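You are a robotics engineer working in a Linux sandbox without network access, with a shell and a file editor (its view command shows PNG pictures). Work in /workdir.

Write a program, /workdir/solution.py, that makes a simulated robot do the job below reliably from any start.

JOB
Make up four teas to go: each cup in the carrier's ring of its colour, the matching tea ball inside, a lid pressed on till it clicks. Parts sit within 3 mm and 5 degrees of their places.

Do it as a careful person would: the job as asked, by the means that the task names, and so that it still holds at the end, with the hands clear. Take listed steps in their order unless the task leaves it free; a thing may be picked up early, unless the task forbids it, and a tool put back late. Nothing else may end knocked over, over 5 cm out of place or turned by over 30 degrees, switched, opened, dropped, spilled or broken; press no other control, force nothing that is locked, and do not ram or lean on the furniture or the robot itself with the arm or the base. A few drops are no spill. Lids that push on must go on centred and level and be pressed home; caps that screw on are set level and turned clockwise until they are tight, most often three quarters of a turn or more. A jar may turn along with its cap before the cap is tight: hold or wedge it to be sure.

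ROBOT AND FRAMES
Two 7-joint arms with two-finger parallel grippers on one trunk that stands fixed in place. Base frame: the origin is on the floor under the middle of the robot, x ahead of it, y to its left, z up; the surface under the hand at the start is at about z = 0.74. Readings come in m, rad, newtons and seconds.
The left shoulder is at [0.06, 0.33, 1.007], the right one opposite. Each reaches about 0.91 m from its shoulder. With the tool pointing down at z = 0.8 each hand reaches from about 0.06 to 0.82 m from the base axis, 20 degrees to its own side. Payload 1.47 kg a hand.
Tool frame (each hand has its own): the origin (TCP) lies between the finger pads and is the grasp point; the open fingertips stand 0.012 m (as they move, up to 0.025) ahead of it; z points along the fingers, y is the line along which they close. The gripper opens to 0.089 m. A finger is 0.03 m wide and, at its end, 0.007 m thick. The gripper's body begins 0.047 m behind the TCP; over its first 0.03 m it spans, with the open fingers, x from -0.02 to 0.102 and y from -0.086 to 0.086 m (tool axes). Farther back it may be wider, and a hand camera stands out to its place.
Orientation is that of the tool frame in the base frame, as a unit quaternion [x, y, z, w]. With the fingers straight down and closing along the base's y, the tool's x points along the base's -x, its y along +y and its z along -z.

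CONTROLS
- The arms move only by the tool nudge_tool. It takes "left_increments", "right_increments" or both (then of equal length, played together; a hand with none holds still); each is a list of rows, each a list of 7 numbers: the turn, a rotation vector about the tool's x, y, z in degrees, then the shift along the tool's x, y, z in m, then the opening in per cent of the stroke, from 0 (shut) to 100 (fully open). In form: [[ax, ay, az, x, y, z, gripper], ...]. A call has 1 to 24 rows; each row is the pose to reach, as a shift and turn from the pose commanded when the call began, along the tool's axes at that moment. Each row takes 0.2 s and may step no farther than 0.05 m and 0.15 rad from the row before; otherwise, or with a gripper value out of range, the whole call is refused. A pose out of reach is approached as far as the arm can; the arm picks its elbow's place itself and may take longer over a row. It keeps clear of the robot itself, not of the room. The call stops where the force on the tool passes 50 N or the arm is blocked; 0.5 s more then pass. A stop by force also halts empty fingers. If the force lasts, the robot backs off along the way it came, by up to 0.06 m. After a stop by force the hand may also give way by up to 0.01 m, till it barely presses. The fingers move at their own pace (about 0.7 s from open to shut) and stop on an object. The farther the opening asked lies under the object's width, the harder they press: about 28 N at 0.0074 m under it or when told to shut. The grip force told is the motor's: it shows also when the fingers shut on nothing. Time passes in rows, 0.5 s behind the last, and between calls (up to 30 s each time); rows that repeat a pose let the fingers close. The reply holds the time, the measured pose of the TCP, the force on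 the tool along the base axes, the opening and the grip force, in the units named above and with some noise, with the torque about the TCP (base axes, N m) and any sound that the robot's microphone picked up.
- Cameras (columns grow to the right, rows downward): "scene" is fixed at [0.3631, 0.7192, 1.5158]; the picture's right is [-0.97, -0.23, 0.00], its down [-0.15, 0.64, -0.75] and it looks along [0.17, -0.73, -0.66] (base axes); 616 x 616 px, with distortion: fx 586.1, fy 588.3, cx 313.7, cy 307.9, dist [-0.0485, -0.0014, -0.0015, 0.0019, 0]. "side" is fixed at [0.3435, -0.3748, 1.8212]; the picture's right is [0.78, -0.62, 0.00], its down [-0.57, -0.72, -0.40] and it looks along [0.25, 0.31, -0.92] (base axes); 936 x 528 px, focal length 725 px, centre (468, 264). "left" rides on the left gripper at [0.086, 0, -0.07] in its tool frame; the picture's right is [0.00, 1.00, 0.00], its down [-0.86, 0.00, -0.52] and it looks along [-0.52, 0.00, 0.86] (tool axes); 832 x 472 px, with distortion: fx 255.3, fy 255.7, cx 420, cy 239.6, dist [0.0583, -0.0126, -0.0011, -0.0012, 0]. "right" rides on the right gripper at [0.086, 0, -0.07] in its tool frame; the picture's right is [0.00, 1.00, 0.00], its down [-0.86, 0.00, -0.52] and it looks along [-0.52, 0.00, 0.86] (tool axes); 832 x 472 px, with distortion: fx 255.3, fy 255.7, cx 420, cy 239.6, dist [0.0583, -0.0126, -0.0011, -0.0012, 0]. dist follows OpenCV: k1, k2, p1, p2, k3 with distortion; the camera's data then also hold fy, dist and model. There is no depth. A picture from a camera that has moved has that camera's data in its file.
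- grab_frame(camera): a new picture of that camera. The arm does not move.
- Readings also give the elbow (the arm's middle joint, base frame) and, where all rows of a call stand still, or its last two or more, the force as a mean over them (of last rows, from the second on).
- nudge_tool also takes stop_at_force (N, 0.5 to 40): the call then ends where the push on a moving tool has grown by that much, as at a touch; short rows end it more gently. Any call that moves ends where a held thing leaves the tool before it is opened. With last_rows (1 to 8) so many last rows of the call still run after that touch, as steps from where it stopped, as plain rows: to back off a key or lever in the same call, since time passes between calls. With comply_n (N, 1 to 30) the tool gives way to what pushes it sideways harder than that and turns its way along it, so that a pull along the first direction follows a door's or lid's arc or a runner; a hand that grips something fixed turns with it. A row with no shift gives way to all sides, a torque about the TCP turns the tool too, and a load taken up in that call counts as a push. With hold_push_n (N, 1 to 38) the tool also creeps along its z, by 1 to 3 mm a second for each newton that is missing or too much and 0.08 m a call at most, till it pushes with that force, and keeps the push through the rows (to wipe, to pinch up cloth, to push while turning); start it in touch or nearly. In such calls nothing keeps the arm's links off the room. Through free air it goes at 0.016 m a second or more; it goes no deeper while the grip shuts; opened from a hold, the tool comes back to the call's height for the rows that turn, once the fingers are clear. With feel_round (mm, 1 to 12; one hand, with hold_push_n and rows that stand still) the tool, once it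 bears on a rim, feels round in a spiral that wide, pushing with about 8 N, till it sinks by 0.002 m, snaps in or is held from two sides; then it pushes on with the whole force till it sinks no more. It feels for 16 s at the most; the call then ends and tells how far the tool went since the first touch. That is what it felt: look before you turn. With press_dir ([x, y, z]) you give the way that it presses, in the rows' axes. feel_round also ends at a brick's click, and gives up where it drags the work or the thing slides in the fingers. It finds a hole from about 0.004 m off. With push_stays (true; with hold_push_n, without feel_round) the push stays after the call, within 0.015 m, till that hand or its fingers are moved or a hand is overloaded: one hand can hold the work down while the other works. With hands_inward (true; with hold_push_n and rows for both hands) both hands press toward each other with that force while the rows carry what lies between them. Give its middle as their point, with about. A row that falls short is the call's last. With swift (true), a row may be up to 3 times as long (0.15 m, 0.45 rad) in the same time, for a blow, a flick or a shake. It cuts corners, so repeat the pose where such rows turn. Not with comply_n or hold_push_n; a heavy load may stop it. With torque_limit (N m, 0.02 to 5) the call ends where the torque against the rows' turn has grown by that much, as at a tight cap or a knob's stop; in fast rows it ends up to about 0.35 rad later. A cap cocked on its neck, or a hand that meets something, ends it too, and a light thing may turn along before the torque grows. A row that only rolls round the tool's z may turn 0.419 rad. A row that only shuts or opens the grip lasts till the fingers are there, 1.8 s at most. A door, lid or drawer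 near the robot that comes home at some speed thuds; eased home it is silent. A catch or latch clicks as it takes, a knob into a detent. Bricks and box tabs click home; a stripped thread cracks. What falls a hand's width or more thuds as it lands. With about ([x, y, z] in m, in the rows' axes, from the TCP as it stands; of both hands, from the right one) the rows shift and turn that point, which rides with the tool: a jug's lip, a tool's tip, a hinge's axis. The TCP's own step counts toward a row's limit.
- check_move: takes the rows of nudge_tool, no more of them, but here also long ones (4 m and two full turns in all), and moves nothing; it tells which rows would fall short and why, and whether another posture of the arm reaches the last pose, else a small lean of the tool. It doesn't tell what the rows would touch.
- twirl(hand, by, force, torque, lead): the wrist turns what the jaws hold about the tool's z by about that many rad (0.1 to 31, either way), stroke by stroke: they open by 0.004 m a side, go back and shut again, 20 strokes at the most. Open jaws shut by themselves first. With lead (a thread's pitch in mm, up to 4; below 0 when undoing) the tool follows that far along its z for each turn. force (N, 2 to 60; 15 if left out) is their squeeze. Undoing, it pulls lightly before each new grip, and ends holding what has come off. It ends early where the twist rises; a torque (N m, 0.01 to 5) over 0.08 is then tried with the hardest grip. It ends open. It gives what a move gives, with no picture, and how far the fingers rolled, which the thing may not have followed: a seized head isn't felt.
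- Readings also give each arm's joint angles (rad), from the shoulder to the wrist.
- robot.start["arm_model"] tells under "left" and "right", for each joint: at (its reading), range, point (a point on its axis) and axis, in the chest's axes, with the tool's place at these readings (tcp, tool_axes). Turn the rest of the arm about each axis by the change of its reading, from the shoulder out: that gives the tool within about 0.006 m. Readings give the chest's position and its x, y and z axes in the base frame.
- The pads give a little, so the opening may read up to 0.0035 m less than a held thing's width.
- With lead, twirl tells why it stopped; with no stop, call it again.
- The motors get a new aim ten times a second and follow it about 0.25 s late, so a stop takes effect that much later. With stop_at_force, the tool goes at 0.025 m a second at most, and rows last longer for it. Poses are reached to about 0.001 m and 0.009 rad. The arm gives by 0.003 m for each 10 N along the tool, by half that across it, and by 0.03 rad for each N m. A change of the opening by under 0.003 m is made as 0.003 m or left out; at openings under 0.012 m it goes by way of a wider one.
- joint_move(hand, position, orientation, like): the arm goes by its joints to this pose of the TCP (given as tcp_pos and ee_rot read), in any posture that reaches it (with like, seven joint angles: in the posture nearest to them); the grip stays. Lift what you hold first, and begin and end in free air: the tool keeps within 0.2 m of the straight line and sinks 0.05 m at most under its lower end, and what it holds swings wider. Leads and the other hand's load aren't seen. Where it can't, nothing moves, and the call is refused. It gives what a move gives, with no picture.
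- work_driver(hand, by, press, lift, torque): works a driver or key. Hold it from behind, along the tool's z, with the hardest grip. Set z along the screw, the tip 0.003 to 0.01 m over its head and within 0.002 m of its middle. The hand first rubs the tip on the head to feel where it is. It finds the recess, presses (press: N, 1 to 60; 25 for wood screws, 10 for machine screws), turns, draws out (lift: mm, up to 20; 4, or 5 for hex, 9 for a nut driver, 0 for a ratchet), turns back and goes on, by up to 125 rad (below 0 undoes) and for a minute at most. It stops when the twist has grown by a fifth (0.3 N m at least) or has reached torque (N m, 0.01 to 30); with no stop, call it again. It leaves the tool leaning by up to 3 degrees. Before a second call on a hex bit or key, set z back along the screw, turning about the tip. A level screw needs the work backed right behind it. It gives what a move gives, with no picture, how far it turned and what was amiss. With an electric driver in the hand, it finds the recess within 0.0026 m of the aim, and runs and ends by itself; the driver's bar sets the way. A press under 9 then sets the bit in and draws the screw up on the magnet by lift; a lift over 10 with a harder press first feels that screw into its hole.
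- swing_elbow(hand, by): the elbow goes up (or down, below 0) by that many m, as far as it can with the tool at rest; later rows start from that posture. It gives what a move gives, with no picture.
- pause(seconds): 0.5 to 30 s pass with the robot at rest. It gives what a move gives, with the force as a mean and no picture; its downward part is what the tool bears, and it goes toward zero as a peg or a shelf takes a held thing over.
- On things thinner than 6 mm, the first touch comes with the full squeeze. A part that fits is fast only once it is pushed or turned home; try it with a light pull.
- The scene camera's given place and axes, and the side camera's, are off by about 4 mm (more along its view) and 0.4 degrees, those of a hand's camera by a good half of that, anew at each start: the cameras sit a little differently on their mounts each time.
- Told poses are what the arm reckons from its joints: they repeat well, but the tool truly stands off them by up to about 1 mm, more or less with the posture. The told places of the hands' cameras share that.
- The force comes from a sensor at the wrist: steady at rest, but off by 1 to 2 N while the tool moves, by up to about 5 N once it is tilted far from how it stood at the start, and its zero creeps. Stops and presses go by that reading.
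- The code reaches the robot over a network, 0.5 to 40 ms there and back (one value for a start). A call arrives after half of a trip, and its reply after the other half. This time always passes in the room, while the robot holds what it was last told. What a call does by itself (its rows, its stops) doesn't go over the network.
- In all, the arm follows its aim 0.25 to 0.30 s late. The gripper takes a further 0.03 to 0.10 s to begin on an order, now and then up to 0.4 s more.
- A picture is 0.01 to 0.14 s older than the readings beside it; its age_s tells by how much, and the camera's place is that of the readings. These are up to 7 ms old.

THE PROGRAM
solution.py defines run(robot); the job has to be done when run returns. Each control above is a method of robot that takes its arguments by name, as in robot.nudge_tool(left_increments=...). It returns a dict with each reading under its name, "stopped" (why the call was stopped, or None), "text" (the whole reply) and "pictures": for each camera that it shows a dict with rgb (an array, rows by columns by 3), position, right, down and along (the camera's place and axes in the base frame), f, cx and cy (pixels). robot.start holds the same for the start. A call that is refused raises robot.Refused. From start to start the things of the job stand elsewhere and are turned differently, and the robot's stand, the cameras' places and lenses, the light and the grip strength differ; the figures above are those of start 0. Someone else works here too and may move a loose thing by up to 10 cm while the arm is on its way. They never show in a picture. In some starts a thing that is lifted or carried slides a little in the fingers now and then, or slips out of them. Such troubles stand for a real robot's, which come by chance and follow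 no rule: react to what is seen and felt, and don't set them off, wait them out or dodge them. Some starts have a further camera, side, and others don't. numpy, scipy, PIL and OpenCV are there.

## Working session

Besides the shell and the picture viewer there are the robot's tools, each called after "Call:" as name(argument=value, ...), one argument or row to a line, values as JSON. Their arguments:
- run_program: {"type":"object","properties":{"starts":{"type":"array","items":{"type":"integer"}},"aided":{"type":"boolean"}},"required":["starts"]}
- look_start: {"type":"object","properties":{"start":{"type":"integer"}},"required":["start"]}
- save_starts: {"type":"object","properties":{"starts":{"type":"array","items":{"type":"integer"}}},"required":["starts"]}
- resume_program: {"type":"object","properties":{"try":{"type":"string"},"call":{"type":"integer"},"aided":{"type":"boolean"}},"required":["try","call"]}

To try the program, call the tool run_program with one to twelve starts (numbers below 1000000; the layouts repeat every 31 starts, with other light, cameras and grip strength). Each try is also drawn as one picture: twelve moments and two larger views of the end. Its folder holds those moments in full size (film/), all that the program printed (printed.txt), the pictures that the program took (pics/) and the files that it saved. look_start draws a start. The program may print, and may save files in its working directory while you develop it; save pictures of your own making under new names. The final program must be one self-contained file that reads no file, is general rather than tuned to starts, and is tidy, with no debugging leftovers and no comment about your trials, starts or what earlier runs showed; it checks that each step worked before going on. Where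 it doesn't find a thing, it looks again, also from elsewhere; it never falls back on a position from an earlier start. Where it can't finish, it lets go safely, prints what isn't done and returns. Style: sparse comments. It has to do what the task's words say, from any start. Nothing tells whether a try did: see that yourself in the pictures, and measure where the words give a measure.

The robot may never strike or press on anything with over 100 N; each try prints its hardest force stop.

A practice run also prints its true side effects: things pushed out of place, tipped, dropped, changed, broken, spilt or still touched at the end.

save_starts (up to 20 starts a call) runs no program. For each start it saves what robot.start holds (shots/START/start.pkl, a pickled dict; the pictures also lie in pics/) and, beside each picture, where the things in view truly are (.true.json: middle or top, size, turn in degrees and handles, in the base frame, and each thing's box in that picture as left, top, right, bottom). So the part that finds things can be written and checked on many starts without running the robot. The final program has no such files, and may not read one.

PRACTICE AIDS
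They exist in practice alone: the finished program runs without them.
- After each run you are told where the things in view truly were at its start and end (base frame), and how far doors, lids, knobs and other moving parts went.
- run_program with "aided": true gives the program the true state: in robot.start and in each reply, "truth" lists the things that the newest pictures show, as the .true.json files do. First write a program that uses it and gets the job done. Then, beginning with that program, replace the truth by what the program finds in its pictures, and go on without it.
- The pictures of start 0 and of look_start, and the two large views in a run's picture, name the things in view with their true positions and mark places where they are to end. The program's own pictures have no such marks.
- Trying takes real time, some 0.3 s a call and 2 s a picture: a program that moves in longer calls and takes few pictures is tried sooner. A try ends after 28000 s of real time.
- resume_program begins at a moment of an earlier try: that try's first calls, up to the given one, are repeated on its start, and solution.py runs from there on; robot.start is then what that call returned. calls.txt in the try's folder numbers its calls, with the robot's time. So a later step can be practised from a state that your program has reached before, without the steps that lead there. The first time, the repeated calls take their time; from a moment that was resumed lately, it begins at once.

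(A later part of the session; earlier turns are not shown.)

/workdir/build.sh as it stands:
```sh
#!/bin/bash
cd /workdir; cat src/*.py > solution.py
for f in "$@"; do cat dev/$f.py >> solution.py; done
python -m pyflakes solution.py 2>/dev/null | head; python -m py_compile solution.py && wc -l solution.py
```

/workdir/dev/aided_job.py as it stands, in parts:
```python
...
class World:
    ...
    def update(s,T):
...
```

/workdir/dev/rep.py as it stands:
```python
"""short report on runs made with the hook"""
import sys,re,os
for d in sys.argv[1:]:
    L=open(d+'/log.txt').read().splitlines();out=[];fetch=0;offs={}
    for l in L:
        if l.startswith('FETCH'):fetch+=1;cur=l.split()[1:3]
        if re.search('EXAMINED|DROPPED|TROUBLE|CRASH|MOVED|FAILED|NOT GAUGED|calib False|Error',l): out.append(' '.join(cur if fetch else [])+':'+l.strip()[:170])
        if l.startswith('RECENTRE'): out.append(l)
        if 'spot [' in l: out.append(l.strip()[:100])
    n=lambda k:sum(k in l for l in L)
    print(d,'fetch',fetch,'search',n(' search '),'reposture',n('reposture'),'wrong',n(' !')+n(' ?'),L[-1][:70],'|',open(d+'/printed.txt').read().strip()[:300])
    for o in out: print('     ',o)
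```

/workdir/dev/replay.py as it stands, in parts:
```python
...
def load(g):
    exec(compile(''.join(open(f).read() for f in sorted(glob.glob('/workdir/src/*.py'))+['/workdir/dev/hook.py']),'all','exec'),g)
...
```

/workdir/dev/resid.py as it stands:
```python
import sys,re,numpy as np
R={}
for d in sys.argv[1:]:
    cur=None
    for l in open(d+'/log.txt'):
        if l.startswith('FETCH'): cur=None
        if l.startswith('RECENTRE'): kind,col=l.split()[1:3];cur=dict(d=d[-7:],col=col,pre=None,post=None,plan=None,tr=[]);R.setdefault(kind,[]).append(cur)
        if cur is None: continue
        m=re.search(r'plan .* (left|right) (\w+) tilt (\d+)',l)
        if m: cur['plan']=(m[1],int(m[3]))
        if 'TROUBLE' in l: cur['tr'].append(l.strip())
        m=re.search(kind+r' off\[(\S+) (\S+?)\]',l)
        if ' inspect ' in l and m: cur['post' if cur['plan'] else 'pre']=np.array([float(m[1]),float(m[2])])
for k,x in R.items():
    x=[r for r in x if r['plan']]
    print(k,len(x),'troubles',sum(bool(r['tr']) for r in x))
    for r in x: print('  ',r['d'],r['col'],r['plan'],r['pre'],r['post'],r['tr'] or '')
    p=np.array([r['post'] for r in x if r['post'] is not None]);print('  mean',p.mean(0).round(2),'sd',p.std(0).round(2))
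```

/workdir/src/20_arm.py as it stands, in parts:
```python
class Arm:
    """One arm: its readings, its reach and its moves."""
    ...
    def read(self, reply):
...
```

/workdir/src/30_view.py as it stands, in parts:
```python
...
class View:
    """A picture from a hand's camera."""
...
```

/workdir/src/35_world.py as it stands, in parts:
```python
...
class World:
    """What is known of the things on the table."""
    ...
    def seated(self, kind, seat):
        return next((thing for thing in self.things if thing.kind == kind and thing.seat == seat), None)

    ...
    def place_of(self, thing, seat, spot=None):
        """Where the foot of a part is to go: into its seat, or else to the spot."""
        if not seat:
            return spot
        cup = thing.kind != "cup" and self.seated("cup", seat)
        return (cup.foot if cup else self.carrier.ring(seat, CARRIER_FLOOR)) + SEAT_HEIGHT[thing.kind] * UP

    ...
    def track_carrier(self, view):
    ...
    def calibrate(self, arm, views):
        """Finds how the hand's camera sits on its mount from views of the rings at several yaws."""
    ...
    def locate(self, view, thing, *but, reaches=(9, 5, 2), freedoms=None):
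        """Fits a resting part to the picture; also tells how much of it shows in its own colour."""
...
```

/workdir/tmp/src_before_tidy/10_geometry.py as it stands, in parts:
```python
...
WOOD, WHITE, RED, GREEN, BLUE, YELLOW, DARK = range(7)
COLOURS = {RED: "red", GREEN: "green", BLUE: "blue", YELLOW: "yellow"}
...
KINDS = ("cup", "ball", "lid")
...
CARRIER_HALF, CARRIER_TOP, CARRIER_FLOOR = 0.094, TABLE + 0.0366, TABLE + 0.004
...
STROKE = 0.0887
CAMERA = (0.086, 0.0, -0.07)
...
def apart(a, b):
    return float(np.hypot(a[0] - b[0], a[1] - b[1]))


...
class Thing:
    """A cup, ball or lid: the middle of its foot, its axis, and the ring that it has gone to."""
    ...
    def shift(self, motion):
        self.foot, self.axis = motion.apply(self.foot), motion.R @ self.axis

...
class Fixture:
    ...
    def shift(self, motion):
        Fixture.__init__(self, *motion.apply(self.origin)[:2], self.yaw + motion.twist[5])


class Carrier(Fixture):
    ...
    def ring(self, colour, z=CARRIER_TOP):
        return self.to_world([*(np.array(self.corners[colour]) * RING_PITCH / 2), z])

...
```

```bash
cd /workdir && python dev/margin.py runs/037_* | head -9; python dev/resid.py runs/037_*; python dev/rep.py runs/037_* | grep -v "RECENTRE lid" | cut -c1-200; cat dev/cartrack.py; sed -n '/FETCH cup/,$p' runs/037_start85/log.txt | cut -c1-170
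```

```text
all
cup set                      n=48 mean [-0.04  0.12] sd [0.7  0.61] p90 1.3 max 2.0
cup after ball - set         n=48 mean [0.15 0.01] sd [0.41 0.36] p90 0.8 max 2.2
ball - cup                   n=48 mean [0.32 0.  ] sd [0.63 0.59] p90 1.4 max 2.2
ball                         n=48 mean [0.42 0.13] sd [0.99 0.85] p90 2.0 max 2.7
lid first - cup              n=48 mean [0.01 0.  ] sd [0.54 0.53] p90 1.1 max 1.5
lid end                      n=48 mean [-0.09  0.18] sd [0.64 0.57] p90 1.4 max 1.8
lid end - first              n=48 mean [-0.21  0.05] sd [0.98 0.82] p90 2.2 max 3.3
ball end                     n=48 mean [0.23 0.18] sd [0.66 0.67] p90 1.4 max 1.7
cup 2 troubles 0
   start51 green ('left', 0) [0.2 1.8] [0.8 0.2] 
   start85 red ('left', 8) [-1.4 -1.1] [0.6 1.9] 
  mean [0.7  1.05] sd [0.1  0.85]
ball 2 troubles 0
   start51 green ('right', 0) [1.6 2.8] [0.6 0.5] 
   start59 green ('left', 0) [ 2.1 -0.5] [-0.2  0.3] 
  mean [0.2 0.4] sd [0.4 0.1]
lid 23 troubles 0
   start51 red ('left', 0) [ 0.6 -1.7] [-0.5  0.2] 
   start53 green ('left', 0) [0.7 1.2] [ 0.6 -0.2] 
   start55 yellow ('left', 10) [ 0.8 -0.2] [-0.1  0.1] 
   start55 green ('left', 0) [ 1.1 -0.3] [-0.2  0.4] 
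   start55 blue ('left', 0) [1.  0.1] [-0.3  0.7] 
   start56 yellow ('right', 0) [-0.8  1.5] [ 0.4 -0.4] 
   start56 green ('left', 0) [1.3 0.9] [-1.5 -0.8] 
   start56 blue ('right', 0) [0.2 1.2] [ 1.1 -0.2] 
   start57 green ('left', 0) [ 1.8 -0.2] [-0.3 -0.3] 
   start57 red ('left', 0) [ 1.8 -0.2] [-0.1  0.2] 
   start58 yellow ('left', 18) [-1.8  0.1] [ 0.1 -0.2] 
   start58 green ('left', 0) [ 1.5 -0.7] [-0.3 -0.4] 
   start59 red ('left', 0) [-1.9 -0.8] [-0.1  0.1] 
   start59 yellow ('left', 0) [-1.7 -1. ] [-0.1  0.1] 
   start59 blue ('left', 0) [-0.1  1. ] [-0.6 -0.1] 
   start60 red ('left', 0) [-1.4 -1.1] [-0.5  0.8] 
   start60 blue ('right', 0) [0.9 1.2] [-0.2  0.6] 
   start61 green ('left', 0) [ 0.2 -0.7] [-0.6  0.3] 
   start61 blue ('right', 0) [-0.   0.3] [0.1 0.2] 
   start85 red ('left', 10) [1.2 1.3] [-0.5 -0.8] 
   start85 yellow ('left', 18) [-0.3 -1.3] [2.  0.3] 
   start85 green ('left', 0) [ 1. -1.] [-0.   0.1] 
   start85 blue ('left', 0) [0.6 0.2] [0.1 0.5] 
  mean [-0.07  0.05] sd [0.65 0.42]
runs/037_start51 fetch 14 search 0 reposture 1 wrong 0 END calls 316 robot s 457 real s 818 cpu 23 | 
      cup red:MOVED/UNSEEN
      cup yellow:MOVED/UNSEEN
      RECENTRE cup blue call 106
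      RECENTRE cup green call 163
      RECENTRE ball green call 174
runs/037_start52 fetch 13 search 0 reposture 0 wrong 0 END calls 273 robot s 407 real s 750 cpu 19 | 
      lid red:MOVED/UNSEEN
runs/037_start53 fetch 12 search 0 reposture 1 wrong 0 END calls 284 robot s 412 real s 750 cpu 16 | 
runs/037_start54 fetch 14 search 9 reposture 1 wrong 0 END calls 313 robot s 459 real s 791 cpu 26 | 
      cup green:MOVED/UNSEEN
      ball yellow:#154 bring_over r n=444 car held(NOT GAUGED) foot[-10.8 -0.0 49.9] lev[13.  0.]
      plan lid [ 0.893 -0.298] right boss tilt 32>32 cost 2.62 spot [ 0.74 -0.29  0.74]
runs/037_start55 fetch 12 search 0 reposture 1 wrong 0 END calls 304 robot s 426 real s 777 cpu 17 | 
runs/037_start56 fetch 14 search 0 reposture 2 wrong 0 END calls 317 robot s 462 real s 835 cpu 23 | 
      cup red:MOVED/UNSEEN
      cup red:MOVED/UNSEEN
runs/037_start57 fetch 14 search 0 reposture 0 wrong 0 END calls 314 robot s 451 real s 818 cpu 19 | 
      plan yellow ball [ 0.662 -0.182] right knob tilt 0>0 cost 1.19 spot [ 0.59 -0.14  0.74]
      plan lid [0.888 0.448] left boss tilt 40>40 cost 2.71 spot [0.71 0.46 0.74]
runs/037_start58 fetch 14 search 0 reposture 1 wrong 0 END calls 301 robot s 414 real s 780 cpu 18 | 
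      lid yellow:MOVED/UNSEEN
      plan lid [0.9   0.415] left boss tilt 40>40 cost 2.86 spot [0.74 0.31 0.74]
runs/037_start59 fetch 12 search 0 reposture 1 wrong 0 END calls 312 robot s 440 real s 838 cpu 19 | 
      RECENTRE ball green call 149
runs/037_start60 fetch 13 search 7 reposture 1 wrong 0 END calls 322 robot s 470 real s 890 cpu 22 | 
      cup red:MOVED/UNSEEN
runs/037_start61 fetch 13 search 0 reposture 1 wrong 0 END calls 302 robot s 436 real s 792 cpu 17 | 
      cup green:MOVED/UNSEEN
runs/037_start85 fetch 13 search 0 reposture 1 wrong 0 END calls 342 robot s 487 real s 946 cpu 22 | 
      RECENTRE cup red call 42
      RECENTRE ball yellow call 145
      plan lid [ 0.895 -0.298] right boss tilt 32>32 cost 2.65 spot [ 0.74 -0.29  0.74]
"""python dev/cartrack.py run : true carrier/ball moves over the calls"""
import sys,pickle,numpy as np
f=open(sys.argv[1]+'/rec.pkl','rb');n=-1;last={}
while True:
    try: name,kw,r=pickle.load(f)
    except EOFError: break
    n+=1
    if not isinstance(r,dict): continue
    for t in r.get('truth') or []:
        if 'carrier' in t['name'] or 'ball' in t['name']:
            c=np.array(t['centre']);k=t['name']
            if k not in last or np.linalg.norm(c-last[k])>0.0019: print(n,name,k,c,t.get('turn'),t.get('tilt'));last[k]=c
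FETCH cup red call 24 t=47
  plan red cup [ 0.712 -0.155] right rim tilt 30>30 cost 1.19 spot None
    #26 approach r n=444 car
    #29 approach r n=444
    #33 bring_over r n=444 car held foot[-33.5 -0.8 63.9] lev[29.5 -0.6]
    #42 inspect r n=444 car cup off[-1.2 -1.2]
RECENTRE cup red call 42
    #45 inspect l n=444 car cup off[-1.4 -1.1]
  plan red cup [0.752 0.099] left rim tilt 8>8 cost 0.59 spot None
    #55 inspect l n=444 car cup off[0.6 1.9]
FETCH cup yellow call 55 t=92
  plan yellow cup [0.637 0.233] left rim tilt 15>15 cost 0.84 spot None
    #57 approach l n=444 car
    #59 approach l n=444 car
    #63 bring_over l n=444 car held foot[-18.6 -0.8 70.2] lev[14.9 -0.4]
    #72 inspect l n=444 car cup off[-0.6 -0.3]
FETCH cup green call 72 t=114
  plan green cup [ 0.858 -0.103] right rim tilt 30>30 cost 1.49 spot None
    #75 approach r n=444 car
    #78 approach r n=444
    #82 bring_over r n=444 car held foot[-34.6 0.7 63.5] lev[30.2  0.6]
    #91 inspect r n=444 car cup off[0.0 -0.7]
FETCH cup blue call 91 t=142
  plan blue cup [0.499 0.071] left rim tilt 0>0 cost 0.29 spot None
    #94 approach l n=444
    #96 approach l n=444
    #100 bring_over l n=444 car held foot[-2.1 -0.3 74.0] lev[ 1.6 -0.1]
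    #110 inspect l n=444 car cup off[0.7 0.2]
FETCH ball red call 110 t=168
  plan red ball [0.545 0.21 ] left knob tilt 4>4 cost 0.97 spot None
    #112 approach l n=444
    #115 approach l n=444
    #119 bring_over l n=444 car held foot[-2.7 -0.3 48.5] lev[4. 0.]
    #128 inspect l n=444 car ball off[0.7 1.7] cup off[1.0 1.6]
FETCH ball yellow call 128 t=193
  plan yellow ball [ 0.61  -0.132] left knob tilt 12>12 cost 4.96 spot None
    #130 approach l n=444
    #132 approach l n=444
    #136 bring_over l n=444 car held foot[-9.1 -0.1 49.3] lev[12.  0.]
    #145 inspect l n=444 car cup off[0.3 -1.4] ball off[-1.6 0.0]
RECENTRE ball yellow call 145
    #147 inspect l n=444 car cup off[0.3 -1.4] ball off[-1.5 -0.1]
FETCH ball green call 147 t=221
  plan green ball [0.73  0.284] left knob tilt 0>0 cost 0.35 spot None
    #149 approach l n=444
    #152 approach l n=444
    #156 bring_over l n=444 car held foot[0.4 -0.2 48.4] lev[0. 0.] ball off[0.6 1.8] cup off[0.9 1.6]
    #165 inspect l n=444 car ball off[1.2 0.0] cup off[0.3 -0.4]
FETCH ball blue call 165 t=246
  plan blue ball [ 0.689 -0.254] right knob tilt 0>0 cost 0.34 spot None
    #168 approach r n=444
    #171 approach r n=444
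    #175 bring_over r n=444 car held foot[0.1 -0.1 47.8] lev[0. 0.] cup off[0.3 -1.6] ball off[-1.4 -0.2]
    #184 inspect r n=444 car cup off[1.1 -0.1] ball off[1.7 0.9]
FETCH lid red call 184 t=273
  plan lid [0.821 0.212] left boss tilt 18>18 cost 1.03 spot None
    #187 approach l n=444
    #189 approach l n=444
    #193 bring_over l n=444 car held foot[-9.0 -0.6 35.0] lev[18.  -0.9]
    #196 set_down l n=444 car held foot[-9.0 -0.7 34.3] lev[17.8 -1.1]
    pressed True ['snap'] [ 1.3 -1.4  7.4] 0.9 0.4 1.6
    #207 inspect l n=444 car lid off[1.2 1.3]
RECENTRE lid red call 207
    #209 inspect l n=444 car lid off[1.2 1.3]
  plan lid [0.755 0.101] left boss tilt 10>10 cost 0.77 spot None
    #219 inspect l n=444 car lid off[-0.5 -0.8]
FETCH lid yellow call 219 t=318
  plan lid [ 0.504 -0.13 ] right boss tilt 18>18 cost 0.96 spot None
    #222 approach r n=444
    #224 approach r n=444
    #228 bring_over r n=444 car held foot[-9.8 -0.2 35.8] lev[17.8 -0.6]
    #231 set_down r n=444 car held foot[-9.4 -0.0 35.1] lev[17.5 -0.5]
    pressed True ['snap'] [-0.1  0.3  8.9] 0.0 0.4 1.3
    #242 inspect r n=444 car lid off[-0.1 -1.4]
RECENTRE lid yellow call 242
    #245 inspect l n=444 car lid off[-0.3 -1.3]
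  plan lid [0.754 0.004] left boss tilt 18>18 cost 1.08 spot None
    #255 inspect l n=444 car lid off[2.0 0.3]
FETCH lid green call 255 t=368
  plan lid [0.589 0.458] left boss tilt 0>0 cost 0.31 spot None
    #257 approach l n=444
    #260 approach l n=444
    #264 bring_over l n=444 car held foot[0.2 -0.5 34.3] lev[ 0.2 -0.8]
    #267 set_down l n=444 car held foot[0.6 -0.8 34.3] lev[ 0.1 -1.1]
    pressed True ['snap'] [ 1.  -0.7  5.4] 0.9 0.2 -0.1
    #277 inspect l n=444 car lid off[1.0 -1.0]
RECENTRE lid green call 277
    #279 inspect l n=444 car lid off[1.0 -1.0]
  plan lid [0.66 0.1 ] left boss tilt 0>0 cost 0.32 spot None
    #287 inspect l n=444 car lid off[-0.0 0.1]
FETCH lid blue call 287 t=410
  plan lid [ 0.895 -0.298] right boss tilt 32>32 cost 2.65 spot [ 0.74 -0.29  0.74]
    #290 approach r n=444
    #292 approach r n=444
    #296 bring_over r n=444 held foot[-17.6 -0.2 39.6] lev[31.1 -0.5]
FETCH lid blue call 300 t=431
  plan lid [ 0.74 -0.29] right boss tilt 0>0 cost 0.37 spot None
    #302 approach r n=444
    #304 approach r n=444
    #308 bring_over r n=444 car held foot[0.4 0.2 33.8] lev[-0.4  0.2]
    #311 set_down r n=444 car held foot[0.8 0.4 33.3] lev[-0.6  0.4]
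    pressed True ['snap'] [0.5 0.2 7.1] 0.9 0.2 0.8
    #322 inspect r n=444 car lid off[0.6 0.2]
RECENTRE lid red call 322
    #325 inspect l n=444 car lid off[-0.5 -0.6]
RECENTRE lid yellow call 325
    #327 inspect l n=444 car lid off[1.8 0.3]
RECENTRE lid green call 327
    #329 inspect l n=444 car lid off[-0.1 0.1]
RECENTRE lid blue call 329
    #331 inspect l n=444 car lid off[0.6 0.2]
  plan lid [0.659 0.005] left boss tilt 0>0 cost 0.34 spot None
    #341 inspect l n=444 car lid off[0.1 0.5]
END calls 342 robot s 487 real s 946 cpu 22
```

```bash
cd /workdir && ./build.sh && awk 'length > 120' solution.py | wc -l && grep -c "pickle\|truth\|LOG" solution.py; md5sum solution.py; cp solution.py tmp/solution_038.py
```

```text
1775 solution.py
0
0
98a5b8b61ed142bc9231093bcef4c7a3  solution.py
```

Call:
run_program(
  starts=[1023,1024,1025,1026,1027,1028,1029,1030,1031,1032,1033,1034],
)

```text
start 1023: the program ran to its end; ended at 487 s after 331 calls; force stops 0; side effects: none; picture: runs/038_start1023/film.png
truly, at the start (base frame, m): red cup middle [0.669, -0.268, 0.776], turned -21.0 degrees; red tea ball middle [0.44, 0.236, 0.754], turned -98.0 degrees; yellow cup middle [0.478, -0.023, 0.776], turned -119.0 degrees; yellow tea ball middle [0.81, -0.438, 0.754], turned 157.0 degrees; green cup middle [0.833, -0.098, 0.776], turned -167.0 degrees; green tea ball middle [0.355, 0.208, 0.754], turned 143.0 degrees; blue cup middle [0.449, 0.141, 0.776], turned -112.0 degrees; blue tea ball middle [0.415, -0.173, 0.754], turned -81.0 degrees; cup lid middle [0.754, 0.338, 0.751], turned 12.0 degrees; cup lid middle [0.54, -0.338, 0.751], turned -71.0 degrees; cup lid middle [0.562, 0.111, 0.751], turned -91.0 degrees; cup lid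 middle [0.662, -0.392, 0.751], turned -99.0 degrees; cup carrier middle [0.655, -0.05, 0.758], turned -90.0 degrees
truly, at the end (base frame, m): red cup middle [0.703, -0.001, 0.78], turned -14.0 degrees; red tea ball middle [0.703, -0.001, 0.763], turned -96.0 degrees; yellow cup middle [0.703, -0.097, 0.78], turned -144.0 degrees; yellow tea ball middle [0.704, -0.098, 0.763], turned 164.0 degrees; green cup middle [0.607, -0.002, 0.78], turned -165.0 degrees; green tea ball middle [0.608, -0.002, 0.763], turned 125.0 degrees; blue cup middle [0.608, -0.098, 0.78], turned -124.0 degrees; blue tea ball middle [0.609, -0.1, 0.763], turned -84.0 degrees; cup lid middle [0.607, -0.002, 0.821], turned 10.0 degrees; cup lid middle [0.703, -0.097, 0.821], turned -65.0 degrees; cup lid middle [0.703, -0.001, 0.821], turned -95.0 degrees; cup lid middle [0.608, -0.098, 0.821], turned -85.0 degrees

start 1024: the program ran to its end; ended at 487 s after 334 calls; force stops 0; side effects: none; picture: runs/038_start1024/film.png
truly, at the start (base frame, m): red cup middle [0.406, -0.098, 0.776], turned 79.0 degrees; red tea ball middle [0.644, 0.164, 0.754], turned -23.0 degrees; yellow cup middle [0.741, 0.271, 0.776], turned 56.0 degrees; yellow tea ball middle [0.772, -0.244, 0.754], turned 59.0 degrees; green cup middle [0.512, -0.282, 0.776], turned -4.0 degrees; green tea ball middle [0.802, 0.045, 0.754], turned -40.0 degrees; blue cup middle [0.446, 0.023, 0.776], turned 164.0 degrees; blue tea ball middle [0.7, -0.341, 0.754], turned 75.0 degrees; cup lid middle [0.757, 0.172, 0.751], turned -96.0 degrees; cup lid middle [0.623, -0.431, 0.751], turned -119.0 degrees; cup lid middle [0.485, 0.198, 0.751], turned 56.0 degrees; cup lid middle [0.822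, -0.092, 0.751], turned -76.0 degrees; cup carrier middle [0.655, 0.0, 0.758], turned -90.0 degrees
truly, at the end (base frame, m): red cup middle [0.702, 0.049, 0.78], turned 90.0 degrees; red tea ball middle [0.703, 0.048, 0.763], turned -31.0 degrees; yellow cup middle [0.702, -0.047, 0.78], turned 25.0 degrees; yellow tea ball middle [0.703, -0.047, 0.763], turned 63.0 degrees; green cup middle [0.606, 0.048, 0.78], turned 11.0 degrees; green tea ball middle [0.607, 0.048, 0.763], turned -32.0 degrees; blue cup middle [0.607, -0.047, 0.78], turned 168.0 degrees; blue tea ball middle [0.608, -0.047, 0.763], turned 86.0 degrees; cup lid middle [0.702, 0.049, 0.821], turned -91.0 degrees; cup lid middle [0.607, -0.047, 0.821], turned -112.0 degrees; cup lid middle [0.606, 0.048, 0.821], turned 61.0 degrees; cup lid middle [0.702, -0.047, 0.821], turned -76.0 degrees

start 1025: the program ran to its end; ended at 438 s after 300 calls; force stops 0; side effects: none; picture: runs/038_start1025/film.png
truly, at the start (base frame, m): red cup middle [0.448, -0.05, 0.776], turned -131.0 degrees; red tea ball middle [0.386, 0.212, 0.754], turned -83.0 degrees; yellow cup middle [0.613, 0.5, 0.776], turned -170.0 degrees; yellow tea ball middle [0.58, -0.116, 0.754], turned 143.0 degrees; green cup middle [0.68, -0.282, 0.776], turned 82.0 degrees; green tea ball middle [0.414, 0.423, 0.754], turned -96.0 degrees; blue cup middle [0.665, 0.304, 0.776], turned -77.0 degrees; blue tea ball middle [0.562, -0.178, 0.754], turned -6.0 degrees; cup lid middle [0.529, 0.603, 0.751], turned 61.0 degrees; cup lid middle [0.441, 0.091, 0.751], turned -157.0 degrees; cup lid middle [0.872, 0.465, 0.751], turned -147.0 degrees; cup lid middle [0.748, -0.056, 0.751], turned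 114.0 degrees; cup carrier middle [0.655, 0.15, 0.758], turned -90.0 degrees
truly, at the end (base frame, m): red cup middle [0.703, 0.198, 0.78], turned -128.0 degrees; red tea ball middle [0.704, 0.198, 0.763], turned -75.0 degrees; yellow cup middle [0.703, 0.102, 0.78], turned 168.0 degrees; yellow tea ball middle [0.703, 0.101, 0.763], turned 148.0 degrees; green cup middle [0.608, 0.197, 0.78], turned 116.0 degrees; green tea ball middle [0.609, 0.198, 0.763], turned -110.0 degrees; blue cup middle [0.606, 0.101, 0.78], turned -112.0 degrees; blue tea ball middle [0.607, 0.101, 0.763], turned 1.0 degrees; cup lid middle [0.606, 0.101, 0.821], turned 38.0 degrees; cup lid middle [0.703, 0.102, 0.821], turned -159.0 degrees; cup lid middle [0.608, 0.197, 0.821], turned -154.0 degrees; cup lid middle [0.703, 0.198, 0.821], turned 114.0 degrees; cup carrier middle [0.655, 0.15, 0.758], turned -90.0 degrees

start 1026: the program ran to its end; ended at 475 s after 317 calls; force stops 0; side effects: none; picture: runs/038_start1026/film.png
truly, at the start (base frame, m): red cup middle [0.408, -0.272, 0.776], turned 82.0 degrees; red tea ball middle [0.569, 0.375, 0.754], turned 90.0 degrees; yellow cup middle [0.359, 0.027, 0.776], turned 131.0 degrees; yellow tea ball middle [0.903, -0.182, 0.754], turned 47.0 degrees; green cup middle [0.556, -0.235, 0.776], turned -102.0 degrees; green tea ball middle [0.631, 0.383, 0.754], turned 118.0 degrees; blue cup middle [0.45, 0.393, 0.776], turned 22.0 degrees; blue tea ball middle [0.551, -0.39, 0.754], turned 38.0 degrees; cup lid middle [0.444, 0.129, 0.751], turned 106.0 degrees; cup lid middle [0.777, -0.386, 0.751], turned -11.0 degrees; cup lid middle [0.593, 0.244, 0.751], turned 97.0 degrees; cup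 lid middle [0.677, -0.244, 0.751], turned 130.0 degrees; cup carrier middle [0.605, 0.0, 0.758], turned -90.0 degrees; leaflet middle [0.849, 0.075, 0.873], turned -86.0 degrees
truly, at the end (base frame, m): red cup middle [0.654, 0.048, 0.78], turned 87.0 degrees; red tea ball middle [0.654, 0.048, 0.763], turned 89.0 degrees; yellow cup middle [0.652, -0.049, 0.78], turned 123.0 degrees; yellow tea ball middle [0.653, -0.049, 0.763], turned 12.0 degrees; green cup middle [0.558, 0.048, 0.78], turned -90.0 degrees; green tea ball middle [0.558, 0.048, 0.763], turned 114.0 degrees; blue cup middle [0.557, -0.048, 0.78], turned 5.0 degrees; cup lid middle [0.558, 0.048, 0.821], turned 104.0 degrees; cup lid middle [0.557, -0.048, 0.821], turned -7.0 degrees; cup lid middle [0.654, 0.048, 0.821], turned 47.0 degrees; cup lid middle [0.652, -0.049, 0.821], turned 131.0 degrees

start 1027: the program ran to its end; ended at 432 s after 301 calls; force stops 0; side effects: none; picture: runs/038_start1027/film.png
truly, at the start (base frame, m): red cup middle [0.341, 0.079, 0.776], turned 154.0 degrees; red tea ball middle [0.761, 0.307, 0.754], turned 143.0 degrees; yellow cup middle [0.441, 0.333, 0.776], turned 91.0 degrees; yellow tea ball middle [0.586, 0.0, 0.754], turned -179.0 degrees; green cup middle [0.295, -0.074, 0.776], turned -72.0 degrees; green tea ball middle [0.581, 0.287, 0.754], turned -168.0 degrees; blue cup middle [0.656, 0.562, 0.776], turned -11.0 degrees; blue tea ball middle [0.764, 0.005, 0.754], turned 93.0 degrees; cup lid middle [0.538, 0.446, 0.751], turned 73.0 degrees; cup lid middle [0.617, -0.103, 0.751], turned -94.0 degrees; cup lid middle [0.688, 0.43, 0.751], turned 14.0 degrees; cup lid middle [0.75, -0.147, 0.751],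 turned -98.0 degrees; cup carrier middle [0.605, 0.15, 0.758], turned -90.0 degrees
truly, at the end (base frame, m): red cup middle [0.653, 0.198, 0.78], turned 169.0 degrees; red tea ball middle [0.653, 0.198, 0.763], turned 148.0 degrees; yellow cup middle [0.653, 0.102, 0.78], turned 55.0 degrees; yellow tea ball middle [0.653, 0.101, 0.763], turned 176.0 degrees; green cup middle [0.557, 0.198, 0.78], turned -58.0 degrees; green tea ball middle [0.557, 0.198, 0.763], turned -150.0 degrees; blue cup middle [0.558, 0.102, 0.78], turned -73.0 degrees; blue tea ball middle [0.558, 0.103, 0.763], turned 86.0 degrees; cup lid middle [0.557, 0.198, 0.821], turned 62.0 degrees; cup lid middle [0.653, 0.102, 0.821], turned -92.0 degrees; cup lid middle [0.653, 0.198, 0.821], turned 8.0 degrees; cup lid middle [0.558, 0.102, 0.821], turned -107.0 degrees; cup carrier middle [0.605, 0.15, 0.758], turned -90.0 degrees

start 1028: the program ran to its end; ended at 504 s after 337 calls; force stops 0; side effects: none; picture: runs/038_start1028/film.png
truly, at the start (base frame, m): red cup middle [0.698, 0.169, 0.776], turned -68.0 degrees; red tea ball middle [0.582, 0.15, 0.754], turned -107.0 degrees; yellow cup middle [0.372, 0.359, 0.776], turned 124.0 degrees; yellow tea ball middle [0.731, -0.227, 0.754], turned 33.0 degrees; green cup middle [0.744, -0.152, 0.776], turned 107.0 degrees; green tea ball middle [0.532, 0.151, 0.754], turned 39.0 degrees; blue cup middle [0.556, 0.298, 0.776], turned -52.0 degrees; blue tea ball middle [0.694, -0.38, 0.754], turned -160.0 degrees; cup lid middle [0.717, 0.316, 0.751], turned -60.0 degrees; cup lid middle [0.623, -0.269, 0.751], turned 97.0 degrees; cup lid middle [0.482, 0.455, 0.751], turned 56.0 degrees;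 cup lid middle [0.627, -0.463, 0.751], turned 126.0 degrees; cup carrier middle [0.605, 0.0, 0.758], turned -90.0 degrees
truly, at the end (base frame, m): red cup middle [0.653, 0.048, 0.78], turned -66.0 degrees; red tea ball middle [0.654, 0.048, 0.763], turned -114.0 degrees; yellow cup middle [0.654, -0.048, 0.78], turned 87.0 degrees; yellow tea ball middle [0.654, -0.048, 0.763], turned 34.0 degrees; green cup middle [0.557, 0.047, 0.78], turned 114.0 degrees; green tea ball middle [0.557, 0.047, 0.763], turned 31.0 degrees; blue cup middle [0.557, -0.048, 0.78], turned -82.0 degrees; blue tea ball middle [0.557, -0.048, 0.763], turned -153.0 degrees; cup lid middle [0.653, 0.048, 0.821], turned -70.0 degrees; cup lid middle [0.654, -0.048, 0.821], turned 101.0 degrees; cup lid middle [0.557, 0.047, 0.821], turned 41.0 degrees; cup lid middle [0.557, -0.048, 0.821], turned 138.0 degrees

start 1029: the program ran to its end; ended at 432 s after 303 calls; force stops 0; side effects: none; picture: runs/038_start1029/film.png
truly, at the start (base frame, m): red cup middle [0.609, -0.176, 0.776], turned 59.0 degrees; red tea ball middle [0.529, 0.076, 0.754], turned 90.0 degrees; yellow cup middle [0.741, 0.385, 0.776], turned -124.0 degrees; yellow tea ball middle [0.568, 0.023, 0.754], turned -125.0 degrees; green cup middle [0.733, -0.142, 0.776], turned -160.0 degrees; green tea ball middle [0.542, 0.121, 0.754], turned 91.0 degrees; blue cup middle [0.75, 0.508, 0.776], turned -66.0 degrees; blue tea ball middle [0.81, -0.356, 0.754], turned 11.0 degrees; cup lid middle [0.627, 0.271, 0.751], turned -16.0 degrees; cup lid middle [0.661, -0.292, 0.751], turned 9.0 degrees; cup lid middle [0.822, 0.27, 0.751], turned -52.0 degrees; cup lid middle [0.884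, -0.261, 0.751], turned 101.0 degrees; cup carrier middle [0.705, 0.05, 0.758], turned -90.0 degrees
truly, at the end (base frame, m): red cup middle [0.753, 0.098, 0.78], turned 59.0 degrees; red tea ball middle [0.754, 0.098, 0.763], turned 161.0 degrees; yellow cup middle [0.753, 0.002, 0.78], turned -165.0 degrees; yellow tea ball middle [0.753, 0.002, 0.763], turned -129.0 degrees; green cup middle [0.656, 0.099, 0.78], turned -139.0 degrees; green tea ball middle [0.657, 0.098, 0.763], turned 93.0 degrees; blue cup middle [0.656, 0.001, 0.78], turned -79.0 degrees; blue tea ball middle [0.656, 0.001, 0.763], turned 13.0 degrees; cup lid middle [0.656, 0.099, 0.821], turned -16.0 degrees; cup lid middle [0.656, 0.001, 0.821], turned 20.0 degrees; cup lid middle [0.753, 0.098, 0.821], turned -53.0 degrees; cup lid middle [0.753, 0.002, 0.821], turned 110.0 degrees

start 1030: the program ran to its end; ended at 451 s after 315 calls; force stops 0; side effects: none; picture: runs/038_start1030/film.png
truly, at the start (base frame, m): red cup middle [0.395, -0.216, 0.776], turned 169.0 degrees; red tea ball middle [0.535, 0.292, 0.754], turned 92.0 degrees; yellow cup middle [0.618, 0.447, 0.776], turned -131.0 degrees; yellow tea ball middle [0.46, -0.342, 0.754], turned 54.0 degrees; green cup middle [0.623, -0.079, 0.776], turned 18.0 degrees; green tea ball middle [0.757, 0.312, 0.754], turned -11.0 degrees; blue cup middle [0.44, 0.118, 0.776], turned 140.0 degrees; blue tea ball middle [0.649, -0.163, 0.754], turned -141.0 degrees; cup lid middle [0.45, 0.265, 0.751], turned -135.0 degrees; cup lid middle [0.556, -0.21, 0.751], turned 106.0 degrees; cup lid middle [0.654, 0.283, 0.751], turned -17.0 degrees; cup lid middle [0.452, -0.126, 0.751], turned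 180.0 degrees; cup carrier middle [0.605, 0.1, 0.758], turned -90.0 degrees
truly, at the end (base frame, m): red cup middle [0.653, 0.149, 0.78], turned -178.0 degrees; red tea ball middle [0.654, 0.148, 0.763], turned 96.0 degrees; yellow cup middle [0.654, 0.052, 0.78], turned 177.0 degrees; yellow tea ball middle [0.655, 0.052, 0.763], turned 60.0 degrees; green cup middle [0.557, 0.147, 0.78], turned 22.0 degrees; green tea ball middle [0.558, 0.148, 0.763], turned -15.0 degrees; blue cup middle [0.557, 0.052, 0.78], turned 126.0 degrees; blue tea ball middle [0.557, 0.053, 0.763], turned -134.0 degrees; cup lid middle [0.557, 0.147, 0.821], turned -131.0 degrees; cup lid middle [0.557, 0.052, 0.821], turned 115.0 degrees; cup lid middle [0.653, 0.149, 0.821], turned -13.0 degrees; cup lid middle [0.654, 0.052, 0.821], turned -174.0 degrees

start 1031: the program ran to its end; ended at 477 s after 323 calls; force stops 0; side effects: none; picture: runs/038_start1031/film.png
truly, at the start (base frame, m): red cup middle [0.435, 0.054, 0.776], turned 114.0 degrees; red tea ball middle [0.448, 0.448, 0.754], turned 73.0 degrees; yellow cup middle [0.553, 0.203, 0.776], turned 22.0 degrees; yellow tea ball middle [0.425, -0.025, 0.754], turned 94.0 degrees; green cup middle [0.658, -0.191, 0.776], turned 94.0 degrees; green tea ball middle [0.789, 0.299, 0.754], turned 109.0 degrees; blue cup middle [0.402, 0.181, 0.776], turned -62.0 degrees; blue tea ball middle [0.632, -0.376, 0.754], turned -17.0 degrees; cup lid middle [0.636, 0.352, 0.751], turned 118.0 degrees; cup lid middle [0.462, -0.154, 0.751], turned 96.0 degrees; cup lid middle [0.677, 0.182, 0.751], turned 22.0 degrees; cup lid middle [0.423, -0.368, 0.751], turned -24.0 degrees; cup carrier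 middle [0.605, 0.0, 0.758], turned -90.0 degrees
truly, at the end (base frame, m): red cup middle [0.654, 0.047, 0.78], turned 110.0 degrees; red tea ball middle [0.654, 0.048, 0.763], turned 59.0 degrees; yellow cup middle [0.653, -0.046, 0.78], turned -13.0 degrees; yellow tea ball middle [0.653, -0.046, 0.763], turned 94.0 degrees; green cup middle [0.558, 0.048, 0.78], turned 104.0 degrees; green tea ball middle [0.557, 0.048, 0.763], turned 97.0 degrees; blue cup middle [0.558, -0.048, 0.78], turned -76.0 degrees; blue tea ball middle [0.557, -0.049, 0.763], turned -14.0 degrees; cup lid middle [0.558, 0.048, 0.821], turned 118.0 degrees; cup lid middle [0.653, -0.046, 0.821], turned 91.0 degrees; cup lid middle [0.654, 0.047, 0.821], turned 25.0 degrees; cup lid middle [0.558, -0.048, 0.821], turned -17.0 degrees
blue lid: the lid slipped out

start 1032: the program ran to its end; ended at 440 s after 305 calls; force stops 0; side effects: none; picture: runs/038_start1032/film.png
truly, at the start (base frame, m): red cup middle [0.457, -0.308, 0.776], turned 70.0 degrees; red tea ball middle [0.468, 0.178, 0.754], turned -145.0 degrees; yellow cup middle [0.394, 0.035, 0.776], turned 153.0 degrees; yellow tea ball middle [0.343, -0.041, 0.754], turned 84.0 degrees; green cup middle [0.732, -0.112, 0.776], turned -73.0 degrees; green tea ball middle [0.551, 0.258, 0.754], turned -128.0 degrees; blue cup middle [0.569, 0.339, 0.776], turned -167.0 degrees; blue tea ball middle [0.598, -0.172, 0.754], turned 104.0 degrees; cup lid middle [0.642, 0.463, 0.751], turned 172.0 degrees; cup lid middle [0.701, -0.246, 0.751], turned -62.0 degrees; cup lid middle [0.352, 0.225, 0.751], turned 173.0 degrees; cup lid middle [0.431, -0.109, 0.751], turned -113.0 degrees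; cup carrier middle [0.605, 0.05, 0.758], turned -90.0 degrees
truly, at the end (base frame, m): red cup middle [0.652, 0.097, 0.78], turned 103.0 degrees; red tea ball middle [0.652, 0.097, 0.763], turned -145.0 degrees; yellow cup middle [0.654, 0.002, 0.78], turned 151.0 degrees; yellow tea ball middle [0.654, 0.003, 0.763], turned 82.0 degrees; green cup middle [0.557, 0.098, 0.78], turned -67.0 degrees; green tea ball middle [0.557, 0.098, 0.763], turned -129.0 degrees; blue cup middle [0.556, 0.001, 0.78], turned 158.0 degrees; blue tea ball middle [0.557, 0.001, 0.763], turned 107.0 degrees; cup lid middle [0.556, 0.001, 0.821], turned 154.0 degrees; cup lid middle [0.654, 0.002, 0.821], turned -55.0 degrees; cup lid middle [0.557, 0.098, 0.821], turned 166.0 degrees; cup lid middle [0.652, 0.097, 0.821], turned -100.0 degrees
blue lid: the lid slipped out

start 1033: the program ran to its end; ended at 519 s after 360 calls; force stops 0; side effects: none; picture: runs/038_start1033/film.png
truly, at the start (base frame, m): red cup middle [0.525, -0.255, 0.776], turned 75.0 degrees; red tea ball middle [0.329, 0.392, 0.754], turned -154.0 degrees; yellow cup middle [0.59, 0.268, 0.776], turned 177.0 degrees; yellow tea ball middle [0.76, -0.142, 0.754], turned -151.0 degrees; green cup middle [0.632, -0.369, 0.776], turned 150.0 degrees; green tea ball middle [0.441, 0.077, 0.754], turned 92.0 degrees; blue cup middle [0.466, 0.218, 0.776], turned -87.0 degrees; blue tea ball middle [0.839, -0.304, 0.754], turned -13.0 degrees; cup lid middle [0.479, 0.32, 0.751], turned -11.0 degrees; cup lid middle [0.317, -0.219, 0.751], turned -78.0 degrees; cup lid middle [0.865, 0.301, 0.751], turned -161.0 degrees; cup lid middle [0.61, -0.14, 0.751], turned 164.0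 degrees; cup carrier middle [0.605, 0.05, 0.758], turned -90.0 degrees
truly, at the end (base frame, m): red cup middle [0.654, 0.098, 0.78], turned 102.0 degrees; red tea ball middle [0.654, 0.097, 0.763], turned -157.0 degrees; yellow cup middle [0.653, 0.0, 0.78], turned 125.0 degrees; yellow tea ball middle [0.653, 0.001, 0.763], turned -151.0 degrees; green cup middle [0.558, 0.098, 0.78], turned 165.0 degrees; blue cup middle [0.556, 0.002, 0.78], turned -105.0 degrees; blue tea ball middle [0.557, 0.002, 0.763], turned -13.0 degrees; cup lid middle [0.558, 0.098, 0.821], turned -17.0 degrees; cup lid middle [0.653, 0.0, 0.821], turned -71.0 degrees; cup lid middle [0.556, 0.002, 0.821], turned -163.0 degrees; cup lid middle [0.654, 0.098, 0.821], turned 169.0 degrees
yellow cup: the yellow cup slipped out
yellow lid: the lid slipped out
yellow lid: the lid slipped out

start 1034: the program ran to its end; ended at 444 s after 296 calls; force stops 0; side effects: none; picture: runs/038_start1034/film.png
truly, at the start (base frame, m): red cup middle [0.581, -0.42, 0.776], turned 41.0 degrees; red tea ball middle [0.617, 0.363, 0.754], turned -37.0 degrees; yellow cup middle [0.744, 0.232, 0.776], turned 81.0 degrees; yellow tea ball middle [0.498, -0.063, 0.754], turned -55.0 degrees; green cup middle [0.656, -0.147, 0.776], turned 120.0 degrees; green tea ball middle [0.721, 0.302, 0.754], turned 42.0 degrees; blue cup middle [0.426, 0.094, 0.776], turned -87.0 degrees; blue tea ball middle [0.42, -0.257, 0.754], turned -23.0 degrees; cup lid middle [0.509, 0.337, 0.751], turned 135.0 degrees; cup lid middle [0.606, -0.274, 0.751], turned 163.0 degrees; cup lid middle [0.745, 0.454, 0.751], turned -5.0 degrees; cup lid middle [0.845, -0.246, 0.751],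 turned 33.0 degrees; cup carrier middle [0.705, 0.05, 0.758], turned -90.0 degrees
truly, at the end (base frame, m): red cup middle [0.752, 0.096, 0.78], turned 77.0 degrees; red tea ball middle [0.752, 0.096, 0.763], turned -50.0 degrees; yellow cup middle [0.752, 0.001, 0.78], turned 52.0 degrees; yellow tea ball middle [0.752, 0.001, 0.763], turned -54.0 degrees; green cup middle [0.657, 0.097, 0.78], turned 121.0 degrees; green tea ball middle [0.658, 0.096, 0.763], turned 38.0 degrees; blue cup middle [0.657, 0.002, 0.78], turned -98.0 degrees; blue tea ball middle [0.657, 0.001, 0.763], turned -20.0 degrees; cup lid middle [0.752, 0.096, 0.821], turned 131.0 degrees; cup lid middle [0.657, 0.002, 0.821], turned 170.0 degrees; cup lid middle [0.657, 0.097, 0.821], turned -6.0 degrees; cup lid middle [0.752, 0.001, 0.821], turned 35.0 degrees
```

```bash
cd /workdir; head -12 runs/038_start1023/calls.txt | cut -c1-260; ls runs/038_start1023/pics | sed -n 1,30p | tr '\n' ' '; cat runs/038_start1023/pics/$(ls runs/038_start1023/pics | grep json | sed -n 8p)
```

```text
1 5.4 s nudge_tool
2 7.2 s nudge_tool
3 12.7 s nudge_tool
4 13.6 s nudge_tool
5 13.6 s grab_frame
6 14.4 s grab_frame
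7 17.4 s nudge_tool
8 17.4 s grab_frame
9 21.0 s nudge_tool
10 21.0 s grab_frame
11 24.4 s nudge_tool
12 24.5 s grab_frame
000_left.json 000_left.png 000_right.json 000_right.png 000_scene.json 000_scene.png 000_side.json 000_side.png 007_left.json 007_left.png 008_right.json 008_right.png 010_left.json 010_left.png 013_left.json 013_left.png 015_left.json 015_left.png 018_left.json 018_left.png 022_right.json 022_right.png 024_right.json 024_right.png 027_right.json 027_right.png 029_right.json 029_right.png 036_left.json 036_left.png {"position": [0.7035, -0.0113, 0.9726], "right": [0.5493, -0.8356, 0.0006], "down": [-0.7167, -0.4708, 0.5146], "along": [-0.4297, -0.2831, -0.8575], "f": 255.3, "cx": 420.0, "cy": 239.6, "fy": 255.7, "dist": [0.0583, -0.0126, -0.0011, -0.0012, 0], "model": "radial", "age_s": 0.051}
```

```bash
cd /workdir && cat > dev/measure.py <<'EOF'
"""python dev/measure.py run cx cy : re-measures, from a clean run's pictures alone, cup/ball/lid offsets from the rings"""
import sys,os,glob,json,pickle,numpy as np
from PIL import Image
g={'__name__':'x'};exec(compile(open('/workdir/tmp/solution_038.py').read(),'s','exec'),g);globals().update({k:v for k,v in g.items() if not k.startswith('__')})
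class A:
    def __init__(s): s.mount=np.zeros(6);s.wood=None;s.held=None;s.width=STROKE;s.p=np.array([0,0,5.]);s.R=np.eye(3)
    hand_bodies=Arm.hand_bodies
    def link_bodies(s): return []
def pic(f,arms):
    p=json.load(open(f));p['rgb']=np.array(Image.open(f[:-4]+'png').convert('RGB'));a=arms['left' if 'left' in f else 'right']
    C=np.array([[0,1,0],[-.857,0,-.515],[-.515,0,.857]]);u,_,v=np.linalg.svd(np.array([p['right'],p['down'],p['along']]).T@C);a.R=u@v;a.p=np.array(p['position'])-a.R@CAMERA
    return View(p,a,A())
def measure(run):
    arms={'left':A(),'right':A()};fs=[f for f in sorted(glob.glob(run+'/pics/*.json')) if '/000_' not in f]
    W=World();cal={'left':[],'right':[]};out={}
    for f in fs:
        v=pic(f,arms);a=v.arm;side='left' if a is arms['left'] else 'right';W.things=[]
        down=a.R[2,2]<-.995
        if not a.mount.any():
            W.track_carrier(v)
            if down and v.origin[2]<1.03 and W.carrier in v.found:
                cal[side].append(v)
                if len(cal[side])>=3: W.calibrate(a,cal[side][-3:])
            continue
        seat=next((s for s in COLOURS if apart(v.origin,W.carrier.ring(s))<.02),None)
        if not seat or abs(v.origin[2]-.99)>.02 or down: continue
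        for s in COLOURS: W.things.append(Thing('cup',s,W.carrier.ring(s,CARRIER_FLOOR),seat=s))
        W.track_carrier(v);r=W.carrier.ring(seat);res={}
        for k in KINDS:
            t=W.seated('cup',seat) if k=='cup' else Thing(k,seat if k=='ball' else WHITE,W.place_of(Thing(k,seat,r),seat),seat=seat)
            fit,filled=W.locate(v,t)
            if fit.match>.6 and filled>.75: t.shift(fit.motion);res[k]=((t.foot-r)[:2]*1000).round(1).tolist()
            if 'ball' in res: break
        if 'lid' in res and 'ball' not in res: res={'lid':res['lid']}
        out.setdefault(COLOURS[seat],[]).append((os.path.basename(f)[:-5],res))
    return out
if __name__=='__main__':
    for run in sys.argv[1:]:
        print(run)
        for c,x in measure(run).items(): print(' ',c,*[f'{n}:{r}' for n,r in x])
EOF
python dev/measure.py runs/038_start1023
```

```text
runs/038_start1023
  red 081_right:{'cup': [0.1, 0.5]} 179_left:{'cup': [0.2, 0.7], 'ball': [0.4, 0.1]} 279_left:{'lid': [-0.1, 1.6]} 365_right:{'lid': [-0.5, 1.1]}
  yellow 117_right:{'cup': [0.7, 0.4]} 199_right:{'cup': [1.8, -0.3], 'ball': [1.2, -0.3]} 201_right:{'cup': [1.8, -0.3], 'ball': [1.1, -0.2]} 212_right:{'cup': [-1.4, 0.5], 'ball': [-0.3, -0.3]} 303_right:{'lid': [-0.6, 1.0]} 367_right:{'lid': [-0.6, 1.0]}
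  green 138_right:{'cup': [0.5, -1.5]} 233_left:{'cup': [0.2, -1.2], 'ball': [0.6, -1.7]} 328_left:{'lid': [-0.3, -1.8]} 331_right:{'lid': [-0.0, -1.9]} 339_right:{'lid': [0.4, 0.3]} 369_right:{'lid': [0.4, 0.2]}
  blue 159_left:{'cup': [-0.2, 0.0]} 253_right:{'cup': [0.3, 0.4], 'ball': [0.4, -0.7]} 363_right:{'lid': [0.9, 0.1]} 371_right:{'lid': [1.0, 0.1]}
```

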